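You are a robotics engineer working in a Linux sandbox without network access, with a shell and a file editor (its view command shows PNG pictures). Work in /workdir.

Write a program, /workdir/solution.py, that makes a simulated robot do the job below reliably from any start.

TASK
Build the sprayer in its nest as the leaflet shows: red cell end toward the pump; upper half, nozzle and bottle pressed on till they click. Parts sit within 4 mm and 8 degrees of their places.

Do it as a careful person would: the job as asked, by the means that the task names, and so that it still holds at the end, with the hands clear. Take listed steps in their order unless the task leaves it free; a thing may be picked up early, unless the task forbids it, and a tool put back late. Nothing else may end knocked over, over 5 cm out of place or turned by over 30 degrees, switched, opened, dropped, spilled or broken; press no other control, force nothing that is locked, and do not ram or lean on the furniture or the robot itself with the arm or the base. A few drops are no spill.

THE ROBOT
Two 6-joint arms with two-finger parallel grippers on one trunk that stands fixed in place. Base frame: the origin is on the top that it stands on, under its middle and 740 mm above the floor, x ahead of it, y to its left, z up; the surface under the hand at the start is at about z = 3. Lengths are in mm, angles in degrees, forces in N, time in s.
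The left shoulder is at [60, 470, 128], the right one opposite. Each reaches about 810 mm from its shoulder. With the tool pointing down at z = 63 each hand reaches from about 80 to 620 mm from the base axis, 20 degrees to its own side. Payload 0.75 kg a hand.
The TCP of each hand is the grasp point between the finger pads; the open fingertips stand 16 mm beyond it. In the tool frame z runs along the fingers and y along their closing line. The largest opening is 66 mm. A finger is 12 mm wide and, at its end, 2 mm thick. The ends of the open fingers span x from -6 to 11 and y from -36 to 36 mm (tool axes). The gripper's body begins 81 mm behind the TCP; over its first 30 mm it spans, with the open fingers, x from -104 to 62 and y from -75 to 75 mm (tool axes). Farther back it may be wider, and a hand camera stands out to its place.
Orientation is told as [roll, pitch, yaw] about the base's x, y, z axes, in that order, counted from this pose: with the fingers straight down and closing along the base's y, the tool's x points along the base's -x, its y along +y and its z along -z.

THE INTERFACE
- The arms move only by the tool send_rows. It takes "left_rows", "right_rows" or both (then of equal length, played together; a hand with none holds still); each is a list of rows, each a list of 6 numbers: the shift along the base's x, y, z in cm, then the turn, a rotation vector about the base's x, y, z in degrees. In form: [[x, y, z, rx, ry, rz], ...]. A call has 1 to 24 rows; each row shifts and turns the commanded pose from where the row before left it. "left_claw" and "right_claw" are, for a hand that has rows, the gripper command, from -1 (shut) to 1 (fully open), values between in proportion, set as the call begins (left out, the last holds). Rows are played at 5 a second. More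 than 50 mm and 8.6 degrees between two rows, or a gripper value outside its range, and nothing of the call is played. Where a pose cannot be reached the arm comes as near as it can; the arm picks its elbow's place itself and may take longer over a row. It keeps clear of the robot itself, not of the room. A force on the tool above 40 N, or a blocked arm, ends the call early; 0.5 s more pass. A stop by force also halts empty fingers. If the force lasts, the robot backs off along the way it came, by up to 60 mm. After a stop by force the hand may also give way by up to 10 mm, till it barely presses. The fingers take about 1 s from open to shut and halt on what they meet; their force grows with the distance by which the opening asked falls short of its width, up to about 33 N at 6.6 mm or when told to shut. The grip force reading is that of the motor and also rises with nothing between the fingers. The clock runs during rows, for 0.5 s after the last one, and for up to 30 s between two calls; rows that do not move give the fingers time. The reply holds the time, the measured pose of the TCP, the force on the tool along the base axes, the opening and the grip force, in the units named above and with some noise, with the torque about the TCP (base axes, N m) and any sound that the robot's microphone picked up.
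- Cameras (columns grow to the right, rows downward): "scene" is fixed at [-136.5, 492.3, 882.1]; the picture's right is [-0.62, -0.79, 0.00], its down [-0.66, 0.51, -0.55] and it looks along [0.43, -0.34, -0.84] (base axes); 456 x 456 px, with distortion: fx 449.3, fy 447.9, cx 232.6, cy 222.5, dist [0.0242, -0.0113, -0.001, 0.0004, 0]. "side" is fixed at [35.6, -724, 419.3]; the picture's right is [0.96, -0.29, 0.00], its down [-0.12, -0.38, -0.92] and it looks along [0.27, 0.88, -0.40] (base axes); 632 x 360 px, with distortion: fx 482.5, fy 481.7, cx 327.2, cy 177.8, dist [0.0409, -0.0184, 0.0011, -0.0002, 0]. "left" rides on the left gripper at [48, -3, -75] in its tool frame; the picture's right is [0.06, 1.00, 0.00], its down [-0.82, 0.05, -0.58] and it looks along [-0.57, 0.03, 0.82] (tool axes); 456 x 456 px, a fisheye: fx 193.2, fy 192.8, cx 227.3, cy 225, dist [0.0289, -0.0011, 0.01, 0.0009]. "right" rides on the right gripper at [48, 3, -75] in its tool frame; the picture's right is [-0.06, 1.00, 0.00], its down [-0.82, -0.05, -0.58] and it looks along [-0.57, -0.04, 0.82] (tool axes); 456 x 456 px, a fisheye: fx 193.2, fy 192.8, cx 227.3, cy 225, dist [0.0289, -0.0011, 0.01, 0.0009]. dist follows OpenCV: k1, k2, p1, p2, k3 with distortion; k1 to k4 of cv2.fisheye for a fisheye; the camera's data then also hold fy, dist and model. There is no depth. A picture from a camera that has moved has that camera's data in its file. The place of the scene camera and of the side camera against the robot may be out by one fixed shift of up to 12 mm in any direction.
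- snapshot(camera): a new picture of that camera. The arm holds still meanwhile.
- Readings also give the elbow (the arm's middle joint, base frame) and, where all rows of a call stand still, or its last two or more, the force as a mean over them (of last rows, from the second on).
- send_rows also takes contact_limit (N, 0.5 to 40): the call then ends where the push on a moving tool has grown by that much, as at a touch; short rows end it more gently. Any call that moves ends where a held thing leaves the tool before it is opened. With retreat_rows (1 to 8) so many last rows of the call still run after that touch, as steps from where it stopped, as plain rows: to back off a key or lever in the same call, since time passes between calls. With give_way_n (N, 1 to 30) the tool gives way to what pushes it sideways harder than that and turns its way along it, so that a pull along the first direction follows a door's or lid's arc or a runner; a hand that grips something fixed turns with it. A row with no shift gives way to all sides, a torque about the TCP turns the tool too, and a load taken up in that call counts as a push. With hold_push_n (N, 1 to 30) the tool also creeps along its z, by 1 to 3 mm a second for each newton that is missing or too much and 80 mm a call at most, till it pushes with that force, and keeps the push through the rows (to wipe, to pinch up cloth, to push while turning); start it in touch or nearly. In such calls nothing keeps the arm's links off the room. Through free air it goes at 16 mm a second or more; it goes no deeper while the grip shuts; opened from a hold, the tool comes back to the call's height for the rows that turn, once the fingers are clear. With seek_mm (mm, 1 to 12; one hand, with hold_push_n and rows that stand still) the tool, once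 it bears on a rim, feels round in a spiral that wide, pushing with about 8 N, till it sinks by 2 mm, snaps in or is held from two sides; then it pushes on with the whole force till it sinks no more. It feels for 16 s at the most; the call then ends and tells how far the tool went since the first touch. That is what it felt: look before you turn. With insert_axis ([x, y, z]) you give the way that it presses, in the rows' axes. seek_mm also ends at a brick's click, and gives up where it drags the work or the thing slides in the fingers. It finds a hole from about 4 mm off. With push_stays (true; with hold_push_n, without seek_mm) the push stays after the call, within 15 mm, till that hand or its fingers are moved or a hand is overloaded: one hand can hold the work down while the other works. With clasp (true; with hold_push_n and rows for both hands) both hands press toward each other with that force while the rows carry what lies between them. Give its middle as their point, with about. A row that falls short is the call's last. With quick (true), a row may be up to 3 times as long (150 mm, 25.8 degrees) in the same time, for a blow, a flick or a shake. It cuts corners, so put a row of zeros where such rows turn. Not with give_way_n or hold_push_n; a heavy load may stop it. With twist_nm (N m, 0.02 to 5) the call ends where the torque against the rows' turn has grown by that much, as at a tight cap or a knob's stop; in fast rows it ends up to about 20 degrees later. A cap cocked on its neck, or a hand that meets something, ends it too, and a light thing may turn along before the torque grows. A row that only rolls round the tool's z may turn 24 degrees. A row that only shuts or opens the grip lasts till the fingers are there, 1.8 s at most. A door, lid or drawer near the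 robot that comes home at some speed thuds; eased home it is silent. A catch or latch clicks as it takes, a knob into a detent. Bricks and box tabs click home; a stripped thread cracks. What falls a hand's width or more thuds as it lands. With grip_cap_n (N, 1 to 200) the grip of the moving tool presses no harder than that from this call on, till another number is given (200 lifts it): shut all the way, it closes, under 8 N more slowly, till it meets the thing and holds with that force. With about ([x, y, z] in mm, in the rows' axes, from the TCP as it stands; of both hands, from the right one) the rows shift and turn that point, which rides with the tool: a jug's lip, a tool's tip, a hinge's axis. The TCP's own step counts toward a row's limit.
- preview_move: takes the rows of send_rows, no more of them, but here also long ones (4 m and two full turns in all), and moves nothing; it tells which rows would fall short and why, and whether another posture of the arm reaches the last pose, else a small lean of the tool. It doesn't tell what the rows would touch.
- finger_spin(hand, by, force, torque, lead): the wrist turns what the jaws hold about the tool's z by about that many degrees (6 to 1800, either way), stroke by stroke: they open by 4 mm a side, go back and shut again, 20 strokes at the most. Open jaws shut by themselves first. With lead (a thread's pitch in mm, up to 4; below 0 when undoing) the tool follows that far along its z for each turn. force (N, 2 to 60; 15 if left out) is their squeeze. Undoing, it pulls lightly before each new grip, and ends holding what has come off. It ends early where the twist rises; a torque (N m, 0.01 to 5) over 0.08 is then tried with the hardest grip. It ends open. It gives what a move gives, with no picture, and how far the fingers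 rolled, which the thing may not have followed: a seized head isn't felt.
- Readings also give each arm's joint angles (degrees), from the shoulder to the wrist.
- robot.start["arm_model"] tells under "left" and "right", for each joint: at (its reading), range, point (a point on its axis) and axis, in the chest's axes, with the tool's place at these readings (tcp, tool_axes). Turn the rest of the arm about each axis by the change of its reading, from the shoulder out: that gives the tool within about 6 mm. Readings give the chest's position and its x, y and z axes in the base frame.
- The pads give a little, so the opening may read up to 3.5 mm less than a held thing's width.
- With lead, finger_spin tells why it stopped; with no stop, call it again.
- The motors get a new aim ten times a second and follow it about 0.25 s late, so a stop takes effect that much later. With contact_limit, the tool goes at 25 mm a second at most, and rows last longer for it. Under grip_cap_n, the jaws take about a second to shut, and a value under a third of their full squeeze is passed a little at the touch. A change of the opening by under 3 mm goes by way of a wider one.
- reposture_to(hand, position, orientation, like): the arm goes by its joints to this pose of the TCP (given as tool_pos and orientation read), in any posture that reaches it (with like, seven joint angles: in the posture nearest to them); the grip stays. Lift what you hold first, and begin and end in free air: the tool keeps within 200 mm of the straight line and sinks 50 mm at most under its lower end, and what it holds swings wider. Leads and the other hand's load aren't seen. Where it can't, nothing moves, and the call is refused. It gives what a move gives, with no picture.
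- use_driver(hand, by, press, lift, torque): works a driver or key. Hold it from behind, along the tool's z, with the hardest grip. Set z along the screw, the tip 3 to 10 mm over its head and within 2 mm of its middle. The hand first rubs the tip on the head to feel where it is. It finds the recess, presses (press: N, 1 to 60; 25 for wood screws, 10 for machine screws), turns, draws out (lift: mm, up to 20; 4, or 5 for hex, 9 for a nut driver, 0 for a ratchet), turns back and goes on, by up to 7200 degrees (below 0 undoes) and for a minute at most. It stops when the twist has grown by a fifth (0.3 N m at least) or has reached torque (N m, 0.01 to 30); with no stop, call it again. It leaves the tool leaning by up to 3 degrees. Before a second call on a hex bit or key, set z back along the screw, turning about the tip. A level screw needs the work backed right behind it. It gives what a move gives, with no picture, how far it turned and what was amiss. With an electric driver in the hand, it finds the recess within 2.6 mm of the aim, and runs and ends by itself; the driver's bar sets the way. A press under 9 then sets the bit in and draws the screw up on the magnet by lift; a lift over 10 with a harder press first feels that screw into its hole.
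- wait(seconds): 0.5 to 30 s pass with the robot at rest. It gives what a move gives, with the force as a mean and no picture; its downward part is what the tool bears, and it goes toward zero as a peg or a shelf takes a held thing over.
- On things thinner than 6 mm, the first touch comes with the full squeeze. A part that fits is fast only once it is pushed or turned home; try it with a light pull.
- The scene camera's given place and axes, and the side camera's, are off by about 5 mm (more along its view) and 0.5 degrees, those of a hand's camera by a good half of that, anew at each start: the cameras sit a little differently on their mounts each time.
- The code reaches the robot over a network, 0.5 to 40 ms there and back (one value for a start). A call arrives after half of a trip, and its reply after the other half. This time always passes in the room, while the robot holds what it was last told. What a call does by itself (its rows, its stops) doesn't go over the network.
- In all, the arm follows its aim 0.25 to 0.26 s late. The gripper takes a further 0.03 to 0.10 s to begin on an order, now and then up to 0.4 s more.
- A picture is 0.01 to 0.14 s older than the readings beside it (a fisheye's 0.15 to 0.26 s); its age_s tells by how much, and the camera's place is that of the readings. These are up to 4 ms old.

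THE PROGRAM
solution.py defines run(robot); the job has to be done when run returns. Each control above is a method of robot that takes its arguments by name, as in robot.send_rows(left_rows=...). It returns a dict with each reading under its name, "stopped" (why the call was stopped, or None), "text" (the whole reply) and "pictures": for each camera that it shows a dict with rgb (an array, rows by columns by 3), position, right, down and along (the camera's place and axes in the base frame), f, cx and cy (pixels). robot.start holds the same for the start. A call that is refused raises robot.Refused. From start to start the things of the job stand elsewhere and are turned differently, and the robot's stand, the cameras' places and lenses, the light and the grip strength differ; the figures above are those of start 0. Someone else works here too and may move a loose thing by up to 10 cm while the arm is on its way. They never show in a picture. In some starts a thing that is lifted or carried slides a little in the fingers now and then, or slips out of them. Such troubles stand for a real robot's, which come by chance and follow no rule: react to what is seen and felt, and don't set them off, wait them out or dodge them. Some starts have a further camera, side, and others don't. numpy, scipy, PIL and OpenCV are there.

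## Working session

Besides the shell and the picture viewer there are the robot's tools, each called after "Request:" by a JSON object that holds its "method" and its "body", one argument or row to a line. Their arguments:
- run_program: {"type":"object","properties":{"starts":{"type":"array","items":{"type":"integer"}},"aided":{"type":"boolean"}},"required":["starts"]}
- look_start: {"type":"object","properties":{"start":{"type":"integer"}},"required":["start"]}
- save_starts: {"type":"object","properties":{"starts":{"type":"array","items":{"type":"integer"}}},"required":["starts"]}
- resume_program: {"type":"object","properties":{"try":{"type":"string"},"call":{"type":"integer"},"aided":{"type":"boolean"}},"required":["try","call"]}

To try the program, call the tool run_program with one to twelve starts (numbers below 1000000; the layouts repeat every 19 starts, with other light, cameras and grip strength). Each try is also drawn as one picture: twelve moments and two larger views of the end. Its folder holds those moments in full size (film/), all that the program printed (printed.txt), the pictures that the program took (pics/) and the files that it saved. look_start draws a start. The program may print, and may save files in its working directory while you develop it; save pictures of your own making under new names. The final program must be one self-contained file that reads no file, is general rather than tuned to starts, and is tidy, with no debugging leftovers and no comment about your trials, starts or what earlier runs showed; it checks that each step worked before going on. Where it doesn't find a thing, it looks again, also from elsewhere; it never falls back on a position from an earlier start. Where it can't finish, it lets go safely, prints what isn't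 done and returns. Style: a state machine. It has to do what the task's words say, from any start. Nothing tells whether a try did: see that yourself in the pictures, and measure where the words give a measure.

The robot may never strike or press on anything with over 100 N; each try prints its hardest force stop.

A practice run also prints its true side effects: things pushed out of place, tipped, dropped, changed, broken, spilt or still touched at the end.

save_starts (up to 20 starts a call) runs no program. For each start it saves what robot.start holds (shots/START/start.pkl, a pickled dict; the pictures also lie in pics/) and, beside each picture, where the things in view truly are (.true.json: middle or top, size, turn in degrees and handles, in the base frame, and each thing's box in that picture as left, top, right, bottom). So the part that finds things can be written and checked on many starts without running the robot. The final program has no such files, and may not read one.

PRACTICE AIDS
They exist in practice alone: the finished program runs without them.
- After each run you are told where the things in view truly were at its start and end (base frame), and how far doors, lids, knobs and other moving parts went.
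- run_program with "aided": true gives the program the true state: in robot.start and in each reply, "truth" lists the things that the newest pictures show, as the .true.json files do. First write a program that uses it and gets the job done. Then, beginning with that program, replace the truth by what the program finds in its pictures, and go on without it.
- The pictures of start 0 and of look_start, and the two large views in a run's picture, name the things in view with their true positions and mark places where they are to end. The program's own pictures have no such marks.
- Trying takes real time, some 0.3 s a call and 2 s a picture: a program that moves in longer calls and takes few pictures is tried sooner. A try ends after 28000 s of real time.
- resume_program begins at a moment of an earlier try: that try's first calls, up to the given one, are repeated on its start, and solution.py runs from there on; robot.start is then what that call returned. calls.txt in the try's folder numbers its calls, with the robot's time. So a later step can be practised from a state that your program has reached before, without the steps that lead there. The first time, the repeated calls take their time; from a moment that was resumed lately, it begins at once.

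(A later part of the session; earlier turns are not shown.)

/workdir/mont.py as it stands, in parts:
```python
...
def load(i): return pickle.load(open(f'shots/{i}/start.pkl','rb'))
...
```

Request:
{"method": "run_program", "body": {
  "starts": [19,20,21,22,23,24,25,26,27,28],
  "aided": true
}}

```text
start 19: the program ran to its end; ended at 51 s after 29 calls; force stops 0; side effects: none; picture: runs/029_start19/film.png
truly, at the start (base frame, mm): lower housing half middle [160.0, 267.0, 8.0], turned -68.0 degrees; sprayer pump middle [370.0, -110.0, 12.0], turned -8.0 degrees; purple battery cell middle [309.0, 49.0, 15.0], turned -113.0 degrees; flanged bottle collar middle [230.0, -211.0, 20.0], turned -90.0 degrees; black-keyed switch panel middle [395.0, -174.0, 23.0], turned 0.0 degrees; muzzle plate middle [395.0, -251.0, 23.0], turned 0.0 degrees; upper housing half middle [445.0, 387.0, 10.0], turned -85.0 degrees; spray nozzle middle [334.0, -277.0, 15.0], turned 0.0 degrees; sprayer bottle middle [239.0, -272.0, 24.0], turned -90.0 degrees; sprayer leaflet middle [552.0, -105.0, 133.0], turned -88.0 degrees
truly, at the end (base frame, mm): lower housing half middle [160.0, 267.0, 8.0], turned -68.0 degrees; sprayer pump middle [370.0, -110.0, 12.0], turned -8.0 degrees; purple battery cell middle [309.0, 49.0, 15.0], turned -113.0 degrees; flanged bottle collar middle [230.0, -211.0, 20.0], turned -90.0 degrees; black-keyed switch panel middle [395.0, -174.0, 23.0], turned 0.0 degrees; muzzle plate middle [395.0, -251.0, 23.0], turned 0.0 degrees; upper housing half middle [445.0, 387.0, 10.0], turned -85.0 degrees; spray nozzle middle [334.0, -277.0, 15.0], turned 0.0 degrees; sprayer bottle middle [239.0, -272.0, 24.0], turned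 -90.0 degrees; sprayer leaflet middle [552.0, -105.0, 133.0], turned -88.0 degrees
True
   look 0 l nest 0.94/85 tray 0.66/29
True
   look 0 r nest 1.00/99 tray 0.76/34
   look 3 l nest 0.93/74 tray 0.36/59
   look 5 l nest 0.86/35
   look 7 l 
   look 9 l nest 1.00/113 tray 0.56/45
   look 11 l nest 1.00/84 tray 0.72/39
   look 14 r nest 0.96/56 tray 0.94/34
   look 16 r nest 1.00/47 tray 1.00/70
   look 18 r nest 0.29/17 tray 0.90/10
   look 20 r nest 0.56/25 tray 0.82/34
   look 22 r nest 0.95/41 tray 1.00/15
   look 25 l nest 1.00/110 tray 0.36/39
   look 27 l nest 0.87/87 tray 0.34/59
   look 29 l

start 20: the program ran to its end; ended at 47 s after 28 calls; force stops 0; side effects: none; picture: runs/029_start20/film.png
truly, at the start (base frame, mm): lower housing half middle [142.0, 186.0, 8.0], turned -64.0 degrees; sprayer pump middle [96.0, -175.0, 12.0], turned 114.0 degrees; purple battery cell middle [303.0, -473.0, 7.0], turned -128.0 degrees; flanged bottle collar middle [230.0, -261.0, 20.0], turned -90.0 degrees; black-keyed switch panel middle [395.0, -225.0, 23.0], turned 0.0 degrees; muzzle plate middle [395.0, -301.0, 23.0], turned 0.0 degrees; upper housing half middle [470.0, 398.0, 10.0], turned 76.0 degrees; spray nozzle middle [334.0, -327.0, 15.0], turned 0.0 degrees; sprayer bottle middle [239.0, -322.0, 24.0], turned -90.0 degrees; sprayer leaflet middle [560.0, -91.0, 133.0], turned -92.0 degrees
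truly, at the end (base frame, mm): lower housing half middle [142.0, 186.0, 8.0], turned -64.0 degrees; sprayer pump middle [102.0, -91.0, 12.0], turned 113.0 degrees; purple battery cell middle [303.0, -473.0, 7.0], turned -128.0 degrees; flanged bottle collar middle [230.0, -261.0, 20.0], turned -90.0 degrees; black-keyed switch panel middle [395.0, -225.0, 23.0], turned 0.0 degrees; muzzle plate middle [395.0, -301.0, 23.0], turned 0.0 degrees; upper housing half middle [470.0, 398.0, 10.0], turned 76.0 degrees; spray nozzle middle [334.0, -327.0, 15.0], turned 0.0 degrees; sprayer bottle middle [239.0, -322.0, 24.0], turned -90.0 degrees; door lever middle [722.0, 711.0, 281.0], turned to -0.0 degrees (shut 0.0, open 40.0); sprayer leaflet middle [560.0, -91.0, 133.0], turned -92.0 degrees
truly, parts that move: door lever turns from 0 (shut) to 40 (open) degrees: -0 at the start, -0 to -0 on the way, -0 at the end
True
   look 0 l nest 1.00/129 tray 0.68/34
True
   look 0 r nest 1.00/92 tray 1.00/74
   look 2 l nest 0.73/109 tray 0.76/50
   look 4 l nest 0.49/37
   look 6 l 
   look 8 l nest 1.00/137 tray 0.93/28
   look 10 l nest 1.00/99 tray 0.75/57
   look 13 r nest 0.98/58 tray 0.27/11
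   look 15 r nest 0.99/79 tray 1.00/20
   look 17 r nest 0.55/31 tray 1.00/21
   look 19 r nest 0.59/32 tray 0.89/28
   look 21 r nest 0.79/39 tray 1.00/17
   look 23 r 
   look 26 l nest 0.97/73 tray 0.75/57
   look 28 l

start 21: the program ran to its end; ended at 51 s after 29 calls; force stops 0; side effects: none; picture: runs/029_start21/film.png
truly, at the start (base frame, mm): lower housing half middle [178.0, 266.0, 8.0], turned -66.0 degrees; sprayer pump middle [124.0, -123.0, 12.0], turned 116.0 degrees; purple battery cell middle [299.0, 99.0, 15.0], turned 109.0 degrees; flanged bottle collar middle [230.0, -261.0, 20.0], turned -90.0 degrees; black-keyed switch panel middle [395.0, -224.0, 23.0], turned 0.0 degrees; muzzle plate middle [395.0, -301.0, 23.0], turned 0.0 degrees; upper housing half middle [491.0, 354.0, 10.0], turned 136.0 degrees; spray nozzle middle [334.0, -327.0, 15.0], turned 0.0 degrees; sprayer bottle middle [239.0, -322.0, 24.0], turned -90.0 degrees; sprayer leaflet middle [574.0, -178.0, 133.0], turned -92.0 degrees
truly, at the end (base frame, mm): lower housing half middle [178.0, 266.0, 8.0], turned -66.0 degrees; sprayer pump middle [124.0, -123.0, 12.0], turned 116.0 degrees; purple battery cell middle [299.0, 99.0, 15.0], turned 109.0 degrees; flanged bottle collar middle [230.0, -261.0, 20.0], turned -90.0 degrees; black-keyed switch panel middle [395.0, -224.0, 23.0], turned 0.0 degrees; muzzle plate middle [395.0, -301.0, 23.0], turned 0.0 degrees; upper housing half middle [491.0, 354.0, 10.0], turned 136.0 degrees; spray nozzle middle [334.0, -327.0, 15.0], turned 0.0 degrees; sprayer bottle middle [239.0, -322.0, 24.0], turned -90.0 degrees; sprayer leaflet middle [574.0, -178.0, 133.0], turned -92.0 degrees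; door lever middle [722.0, 712.0, 281.0], turned to -0.0 degrees (shut 0.0, open 40.0)
truly, parts that move: door lever turns from 0 (shut) to 40 (open) degrees: -0 at the start, -0 to -0 on the way, -0 at the end
True
   look 0 l nest 0.94/82 tray 1.00/17
True
   look 0 r nest 0.96/130 tray 0.86/35
   look 3 l nest 0.76/109 tray 0.67/42
   look 5 l nest 0.59/41
   look 7 l 
   look 9 l nest 0.94/141 tray 0.91/32
   look 11 l nest 0.93/95 tray 0.67/55
   look 14 r nest 0.93/58 tray 1.00/10
   look 16 r nest 0.99/79 tray 1.00/21
   look 18 r nest 0.77/30 tray 1.00/20
   look 20 r nest 0.79/39 tray 0.34/29
   look 22 r nest 1.00/63
   look 25 l nest 0.89/141 tray 1.00/14
   look 27 l nest 0.72/90 tray 0.77/44
   look 29 l

start 22: the program crashed; ended at 10 s after 6 calls; force stops 1, the hardest at 48 N; side effects: none; picture: runs/029_start22/film.png
truly, at the start (base frame, mm): lower housing half middle [207.0, 248.0, 8.0], turned -96.0 degrees; sprayer pump middle [154.0, -172.0, 18.0], turned 110.0 degrees; purple battery cell middle [276.0, -406.0, 7.0], turned -86.0 degrees; flanged bottle collar middle [130.0, -261.0, 20.0], turned -90.0 degrees; black-keyed switch panel middle [295.0, -224.0, 23.0], turned 0.0 degrees; muzzle plate middle [295.0, -301.0, 23.0], turned 0.0 degrees; upper housing half middle [448.0, 301.0, 10.0], turned 175.0 degrees; spray nozzle middle [234.0, -327.0, 15.0], turned 0.0 degrees; sprayer bottle middle [139.0, -322.0, 24.0], turned -90.0 degrees; sprayer leaflet middle [468.0, -129.0, 133.0], turned -93.0 degrees
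truly, at the end (base frame, mm): lower housing half middle [207.0, 248.0, 8.0], turned -96.0 degrees; sprayer pump middle [154.0, -172.0, 18.0], turned 110.0 degrees; purple battery cell middle [276.0, -406.0, 7.0], turned -86.0 degrees; flanged bottle collar middle [130.0, -261.0, 20.0], turned -90.0 degrees; black-keyed switch panel middle [295.0, -224.0, 23.0], turned 0.0 degrees; muzzle plate middle [295.0, -301.0, 23.0], turned 0.0 degrees; upper housing half middle [448.0, 301.0, 10.0], turned 175.0 degrees; spray nozzle middle [234.0, -327.0, 15.0], turned 0.0 degrees; sprayer bottle middle [139.0, -322.0, 24.0], turned -90.0 degrees; sprayer leaflet middle [468.0, -129.0, 133.0], turned -93.0 degrees
True
   look 0 l nest 1.00/30 tray 1.00/13
True
   look 0 r nest 0.99/84 tray 0.97/76
   look 3 l nest 0.73/67 tray 0.82/40
   look 5 l nest 0.95/21
CUT left stopped in row 7 (left hand): the force on the tool passed its limit at 48 N (the readings are from after the stop); the commanded pose is now the measured one []
Traceback (most recent call last):
  File "solution.py", line 897, in run
    keep('survey', *b.peer(p))
                    ~~~~~~^^^
  File "solution.py", line 772, in peer
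    self.travel(arm, tool, opening=66)
    ~~~~~~~~~~~^^^^^^^^^^^^^^^^^^^^^^^
  File "solution.py", line 727, in travel
    raise Trouble('the %s arm was stopped on its way' % arm.side)
<run_path>.Trouble: the left arm was stopped on its way

start 23: the program crashed; ended at 12 s after 6 calls; force stops 1, the hardest at 110 N; side effects: none; picture: runs/029_start23/film.png
truly, at the start (base frame, mm): lower housing half middle [136.0, 232.0, 8.0], turned -82.0 degrees; sprayer pump middle [136.0, -8.0, 20.0], turned 155.0 degrees; purple battery cell middle [240.0, -54.0, 15.0], turned 10.0 degrees; flanged bottle collar middle [180.0, -261.0, 20.0], turned -90.0 degrees; black-keyed switch panel middle [345.0, -225.0, 23.0], turned 0.0 degrees; muzzle plate middle [345.0, -301.0, 23.0], turned 0.0 degrees; upper housing half middle [389.0, 254.0, 10.0], turned -8.0 degrees; spray nozzle middle [284.0, -327.0, 15.0], turned 0.0 degrees; sprayer bottle middle [189.0, -322.0, 24.0], turned -90.0 degrees; sprayer leaflet middle [513.0, -187.0, 133.0], turned -87.0 degrees
truly, at the end (base frame, mm): lower housing half middle [136.0, 232.0, 8.0], turned -82.0 degrees; sprayer pump middle [136.0, -8.0, 20.0], turned 155.0 degrees; purple battery cell middle [240.0, -54.0, 15.0], turned 10.0 degrees; flanged bottle collar middle [180.0, -261.0, 20.0], turned -90.0 degrees; black-keyed switch panel middle [345.0, -225.0, 23.0], turned 0.0 degrees; muzzle plate middle [345.0, -301.0, 23.0], turned 0.0 degrees; upper housing half middle [389.0, 254.0, 10.0], turned -8.0 degrees; spray nozzle middle [284.0, -327.0, 15.0], turned 0.0 degrees; sprayer bottle middle [189.0, -322.0, 24.0], turned -90.0 degrees; sprayer leaflet middle [513.0, -187.0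, 133.0], turned -87.0 degrees
True
   look 0 l nest 0.98/57 tray 1.00/19
True
   look 0 r nest 1.00/66 tray 0.81/37
   look 3 l nest 0.64/97 tray 0.67/43
   look 5 l nest 0.68/34
CUT left stopped in row 9 (left hand): the force on the tool passed its limit at 110 N (the readings are from after the stop); the commanded pose is now the measured one []
Traceback (most recent call last):
  File "solution.py", line 897, in run
    keep('survey', *b.peer(p))
                    ~~~~~~^^^
  File "solution.py", line 772, in peer
    self.travel(arm, tool, opening=66)
    ~~~~~~~~~~~^^^^^^^^^^^^^^^^^^^^^^^
  File "solution.py", line 727, in travel
    raise Trouble('the %s arm was stopped on its way' % arm.side)
<run_path>.Trouble: the left arm was stopped on its way

start 24: the program ran to its end; ended at 48 s after 29 calls; force stops 0; side effects: none; picture: runs/029_start24/film.png
truly, at the start (base frame, mm): lower housing half middle [367.0, 294.0, 8.0], turned -101.0 degrees; sprayer pump middle [370.0, -22.0, 20.0], turned 140.0 degrees; purple battery cell middle [227.0, -378.0, 7.0], turned 74.0 degrees; flanged bottle collar middle [280.0, -211.0, 20.0], turned -90.0 degrees; black-keyed switch panel middle [445.0, -175.0, 23.0], turned 0.0 degrees; muzzle plate middle [445.0, -251.0, 23.0], turned 0.0 degrees; upper housing half middle [644.0, 303.0, 10.0], turned 29.0 degrees; spray nozzle middle [384.0, -277.0, 15.0], turned 0.0 degrees; sprayer bottle middle [289.0, -272.0, 24.0], turned -90.0 degrees; sprayer leaflet middle [634.0, -70.0, 133.0], turned -90.0 degrees
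truly, at the end (base frame, mm): lower housing half middle [367.0, 294.0, 8.0], turned -101.0 degrees; sprayer pump middle [370.0, -22.0, 20.0], turned 140.0 degrees; purple battery cell middle [227.0, -378.0, 7.0], turned 74.0 degrees; flanged bottle collar middle [280.0, -211.0, 20.0], turned -90.0 degrees; black-keyed switch panel middle [445.0, -175.0, 23.0], turned 0.0 degrees; muzzle plate middle [445.0, -251.0, 23.0], turned 0.0 degrees; upper housing half middle [644.0, 303.0, 10.0], turned 29.0 degrees; spray nozzle middle [384.0, -277.0, 15.0], turned 0.0 degrees; sprayer bottle middle [289.0, -272.0, 24.0], turned -90.0 degrees; sprayer leaflet middle [634.0, -70.0, 133.0], turned -90.0 degrees
True
   look 0 l nest 1.00/131 tray 0.94/34
True
   look 0 r nest 1.00/83 tray 1.00/70
   look 3 l nest 0.96/77 tray 0.70/54
   look 5 l nest 0.97/59
   look 7 l nest 0.67/9
   look 9 l nest 0.99/146 tray 0.89/45
   look 11 l nest 0.92/74 tray 0.63/35
   look 14 r nest 1.00/43 tray 1.00/28
   look 16 r nest 0.98/49 tray 1.00/74
   look 18 r nest 1.00/19 tray 1.00/15
   look 20 r nest 0.98/49 tray 0.90/42
   look 22 r nest 0.99/122
   look 24 r tray 0.79/38
   look 27 l nest 0.84/49
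   look 29 l

start 25: the program ran to its end; ended at 49 s after 29 calls; force stops 0; side effects: none; picture: runs/029_start25/film.png
truly, at the start (base frame, mm): lower housing half middle [172.0, 238.0, 8.0], turned -101.0 degrees; sprayer pump middle [142.0, -83.0, 12.0], turned -90.0 degrees; purple battery cell middle [267.0, -75.0, 15.0], turned -67.0 degrees; flanged bottle collar middle [230.0, -261.0, 20.0], turned -90.0 degrees; black-keyed switch panel middle [395.0, -224.0, 23.0], turned 0.0 degrees; muzzle plate middle [395.0, -301.0, 23.0], turned 0.0 degrees; upper housing half middle [493.0, 312.0, 10.0], turned -157.0 degrees; spray nozzle middle [334.0, -327.0, 15.0], turned 0.0 degrees; sprayer bottle middle [239.0, -322.0, 24.0], turned -90.0 degrees; sprayer leaflet middle [577.0, -99.0, 133.0], turned -91.0 degrees
truly, at the end (base frame, mm): lower housing half middle [172.0, 238.0, 8.0], turned -101.0 degrees; sprayer pump middle [142.0, -83.0, 12.0], turned -90.0 degrees; purple battery cell middle [267.0, -75.0, 15.0], turned -67.0 degrees; flanged bottle collar middle [230.0, -261.0, 20.0], turned -90.0 degrees; black-keyed switch panel middle [395.0, -224.0, 23.0], turned 0.0 degrees; muzzle plate middle [395.0, -301.0, 23.0], turned 0.0 degrees; upper housing half middle [493.0, 312.0, 10.0], turned -157.0 degrees; spray nozzle middle [334.0, -327.0, 15.0], turned 0.0 degrees; sprayer bottle middle [239.0, -322.0, 24.0], turned -90.0 degrees; sprayer leaflet middle [577.0, -99.0, 133.0], turned -91.0 degrees
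True
   look 0 l nest 1.00/117 tray 0.97/33
True
   look 0 r nest 0.99/124 tray 1.00/69
   look 3 l nest 0.67/107 tray 0.65/46
   look 5 l nest 0.39/49
   look 7 l 
   look 9 l nest 0.99/139 tray 0.80/35
   look 11 l nest 0.99/101 tray 0.55/51
   look 14 r nest 1.00/61 tray 0.91/11
   look 16 r nest 0.99/87 tray 1.00/20
   look 18 r nest 0.55/33 tray 1.00/20
   look 20 r nest 0.61/41 tray 0.91/33
   look 22 r nest 0.98/60
   look 24 r nest 1.00/149
   look 27 l nest 0.80/95 tray 0.49/45
   look 29 l

start 26: the program crashed; ended at 12 s after 6 calls; force stops 1, the hardest at 40 N; side effects: none; picture: runs/029_start26/film.png
truly, at the start (base frame, mm): lower housing half middle [104.0, 238.0, 8.0], turned -85.0 degrees; sprayer pump middle [311.0, 57.0, 12.0], turned 91.0 degrees; purple battery cell middle [255.0, 95.0, 15.0], turned 41.0 degrees; flanged bottle collar middle [130.0, -261.0, 20.0], turned -90.0 degrees; black-keyed switch panel middle [295.0, -224.0, 23.0], turned 0.0 degrees; muzzle plate middle [295.0, -301.0, 23.0], turned 0.0 degrees; upper housing half middle [420.0, 294.0, 10.0], turned -71.0 degrees; spray nozzle middle [234.0, -327.0, 15.0], turned 0.0 degrees; sprayer bottle middle [139.0, -322.0, 24.0], turned -90.0 degrees; sprayer leaflet middle [455.0, -165.0, 133.0], turned -90.0 degrees
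truly, at the end (base frame, mm): lower housing half middle [104.0, 238.0, 8.0], turned -85.0 degrees; sprayer pump middle [311.0, 57.0, 12.0], turned 91.0 degrees; purple battery cell middle [255.0, 95.0, 15.0], turned 41.0 degrees; flanged bottle collar middle [130.0, -261.0, 20.0], turned -90.0 degrees; black-keyed switch panel middle [295.0, -224.0, 23.0], turned 0.0 degrees; muzzle plate middle [295.0, -301.0, 23.0], turned 0.0 degrees; upper housing half middle [420.0, 294.0, 10.0], turned -71.0 degrees; spray nozzle middle [234.0, -327.0, 15.0], turned 0.0 degrees; sprayer bottle middle [139.0, -322.0, 24.0], turned -90.0 degrees; sprayer leaflet middle [455.0, -165.0, 133.0], turned -90.0 degrees
True
   look 0 l nest 0.41/63 tray 0.31/13
True
   look 0 r nest 0.80/54 tray 0.96/28
   look 3 l nest 0.32/71 tray 0.46/41
   look 5 l nest 0.74/23
CUT left stopped in row 7 (left hand): the force on the tool passed its limit at 40 N (the readings are from after the stop); the commanded pose is now the measured one []
Traceback (most recent call last):
  File "solution.py", line 897, in run
    keep('survey', *b.peer(p))
                    ~~~~~~^^^
  File "solution.py", line 772, in peer
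    self.travel(arm, tool, opening=66)
    ~~~~~~~~~~~^^^^^^^^^^^^^^^^^^^^^^^
  File "solution.py", line 727, in travel
    raise Trouble('the %s arm was stopped on its way' % arm.side)
<run_path>.Trouble: the left arm was stopped on its way

start 27: the program ran to its end; ended at 49 s after 29 calls; force stops 0; side effects: none; picture: runs/029_start27/film.png
truly, at the start (base frame, mm): lower housing half middle [203.0, 250.0, 8.0], turned -105.0 degrees; sprayer pump middle [243.0, -83.0, 20.0], turned -33.0 degrees; purple battery cell middle [214.0, 17.0, 15.0], turned 146.0 degrees; flanged bottle collar middle [230.0, -261.0, 20.0], turned -90.0 degrees; black-keyed switch panel middle [395.0, -224.0, 23.0], turned 0.0 degrees; muzzle plate middle [395.0, -301.0, 23.0], turned 0.0 degrees; upper housing half middle [497.0, 308.0, 10.0], turned 134.0 degrees; spray nozzle middle [334.0, -327.0, 15.0], turned 0.0 degrees; sprayer bottle middle [239.0, -322.0, 24.0], turned -90.0 degrees; sprayer leaflet middle [569.0, -91.0, 133.0], turned -87.0 degrees
truly, at the end (base frame, mm): lower housing half middle [203.0, 250.0, 8.0], turned -105.0 degrees; sprayer pump middle [243.0, -83.0, 20.0], turned -33.0 degrees; purple battery cell middle [214.0, 17.0, 15.0], turned 146.0 degrees; flanged bottle collar middle [230.0, -261.0, 20.0], turned -90.0 degrees; black-keyed switch panel middle [395.0, -224.0, 23.0], turned 0.0 degrees; muzzle plate middle [395.0, -301.0, 23.0], turned 0.0 degrees; upper housing half middle [497.0, 308.0, 10.0], turned 134.0 degrees; spray nozzle middle [334.0, -327.0, 15.0], turned 0.0 degrees; sprayer bottle middle [239.0, -322.0, 24.0], turned -90.0 degrees; sprayer leaflet middle [569.0, -91.0, 133.0], turned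 -87.0 degrees
True
   look 0 l nest 1.00/90 tray 1.00/29
True
   look 0 r nest 0.99/109 tray 0.68/59
   look 3 l nest 0.82/107 tray 0.72/46
   look 5 l nest 0.28/43
   look 7 l 
   look 9 l nest 1.00/138 tray 0.90/31
   look 11 l nest 0.99/98 tray 0.68/57
   look 14 r nest 0.93/59 tray 1.00/11
   look 16 r nest 0.96/73 tray 0.95/22
   look 18 r nest 0.96/23 tray 1.00/18
   look 20 r nest 0.95/40 tray 0.92/36
   look 22 r nest 1.00/145
   look 25 l nest 0.98/125 tray 0.89/35
   look 27 l nest 0.84/80 tray 0.72/36
   look 29 l

start 28: the program crashed; ended at 12 s after 6 calls; force stops 1, the hardest at 49 N; side effects: none; picture: runs/029_start28/film.png
truly, at the start (base frame, mm): lower housing half middle [21.0, 251.0, 8.0], turned -69.0 degrees; sprayer pump middle [149.0, -106.0, 15.0], turned 28.0 degrees; purple battery cell middle [120.0, 7.0, 15.0], turned 76.0 degrees; flanged bottle collar middle [80.0, -211.0, 20.0], turned -90.0 degrees; black-keyed switch panel middle [245.0, -175.0, 23.0], turned 0.0 degrees; muzzle plate middle [245.0, -251.0, 23.0], turned 0.0 degrees; upper housing half middle [351.0, 405.0, 10.0], turned -139.0 degrees; spray nozzle middle [184.0, -277.0, 15.0], turned 0.0 degrees; sprayer bottle middle [89.0, -272.0, 24.0], turned -90.0 degrees; sprayer leaflet middle [424.0, -98.0, 133.0], turned -90.0 degrees
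truly, at the end (base frame, mm): lower housing half middle [21.0, 251.0, 8.0], turned -69.0 degrees; sprayer pump middle [149.0, -106.0, 15.0], turned 28.0 degrees; purple battery cell middle [120.0, 7.0, 15.0], turned 76.0 degrees; flanged bottle collar middle [80.0, -211.0, 20.0], turned -90.0 degrees; black-keyed switch panel middle [245.0, -175.0, 23.0], turned 0.0 degrees; muzzle plate middle [245.0, -251.0, 23.0], turned 0.0 degrees; upper housing half middle [351.0, 405.0, 10.0], turned -139.0 degrees; spray nozzle middle [184.0, -277.0, 15.0], turned 0.0 degrees; sprayer bottle middle [89.0, -272.0, 24.0], turned -90.0 degrees; sprayer leaflet middle [424.0, -98.0, 133.0], turned -90.0 degrees
True
   look 0 l nest 0.98/55 tray 1.00/19
True
   look 0 r nest 0.33/18 tray 0.55/20
   look 3 l nest 0.88/51 tray 0.69/32
   look 5 l nest 0.91/23
CUT left stopped in row 7 (left hand): the force on the tool passed its limit at 49 N (the readings are from after the stop); the commanded pose is now the measured one []
Traceback (most recent call last):
  File "solution.py", line 897, in run
    keep('survey', *b.peer(p))
                    ~~~~~~^^^
  File "solution.py", line 772, in peer
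    self.travel(arm, tool, opening=66)
    ~~~~~~~~~~~^^^^^^^^^^^^^^^^^^^^^^^
  File "solution.py", line 727, in travel
    raise Trouble('the %s arm was stopped on its way' % arm.side)
<run_path>.Trouble: the left arm was stopped on its way
```

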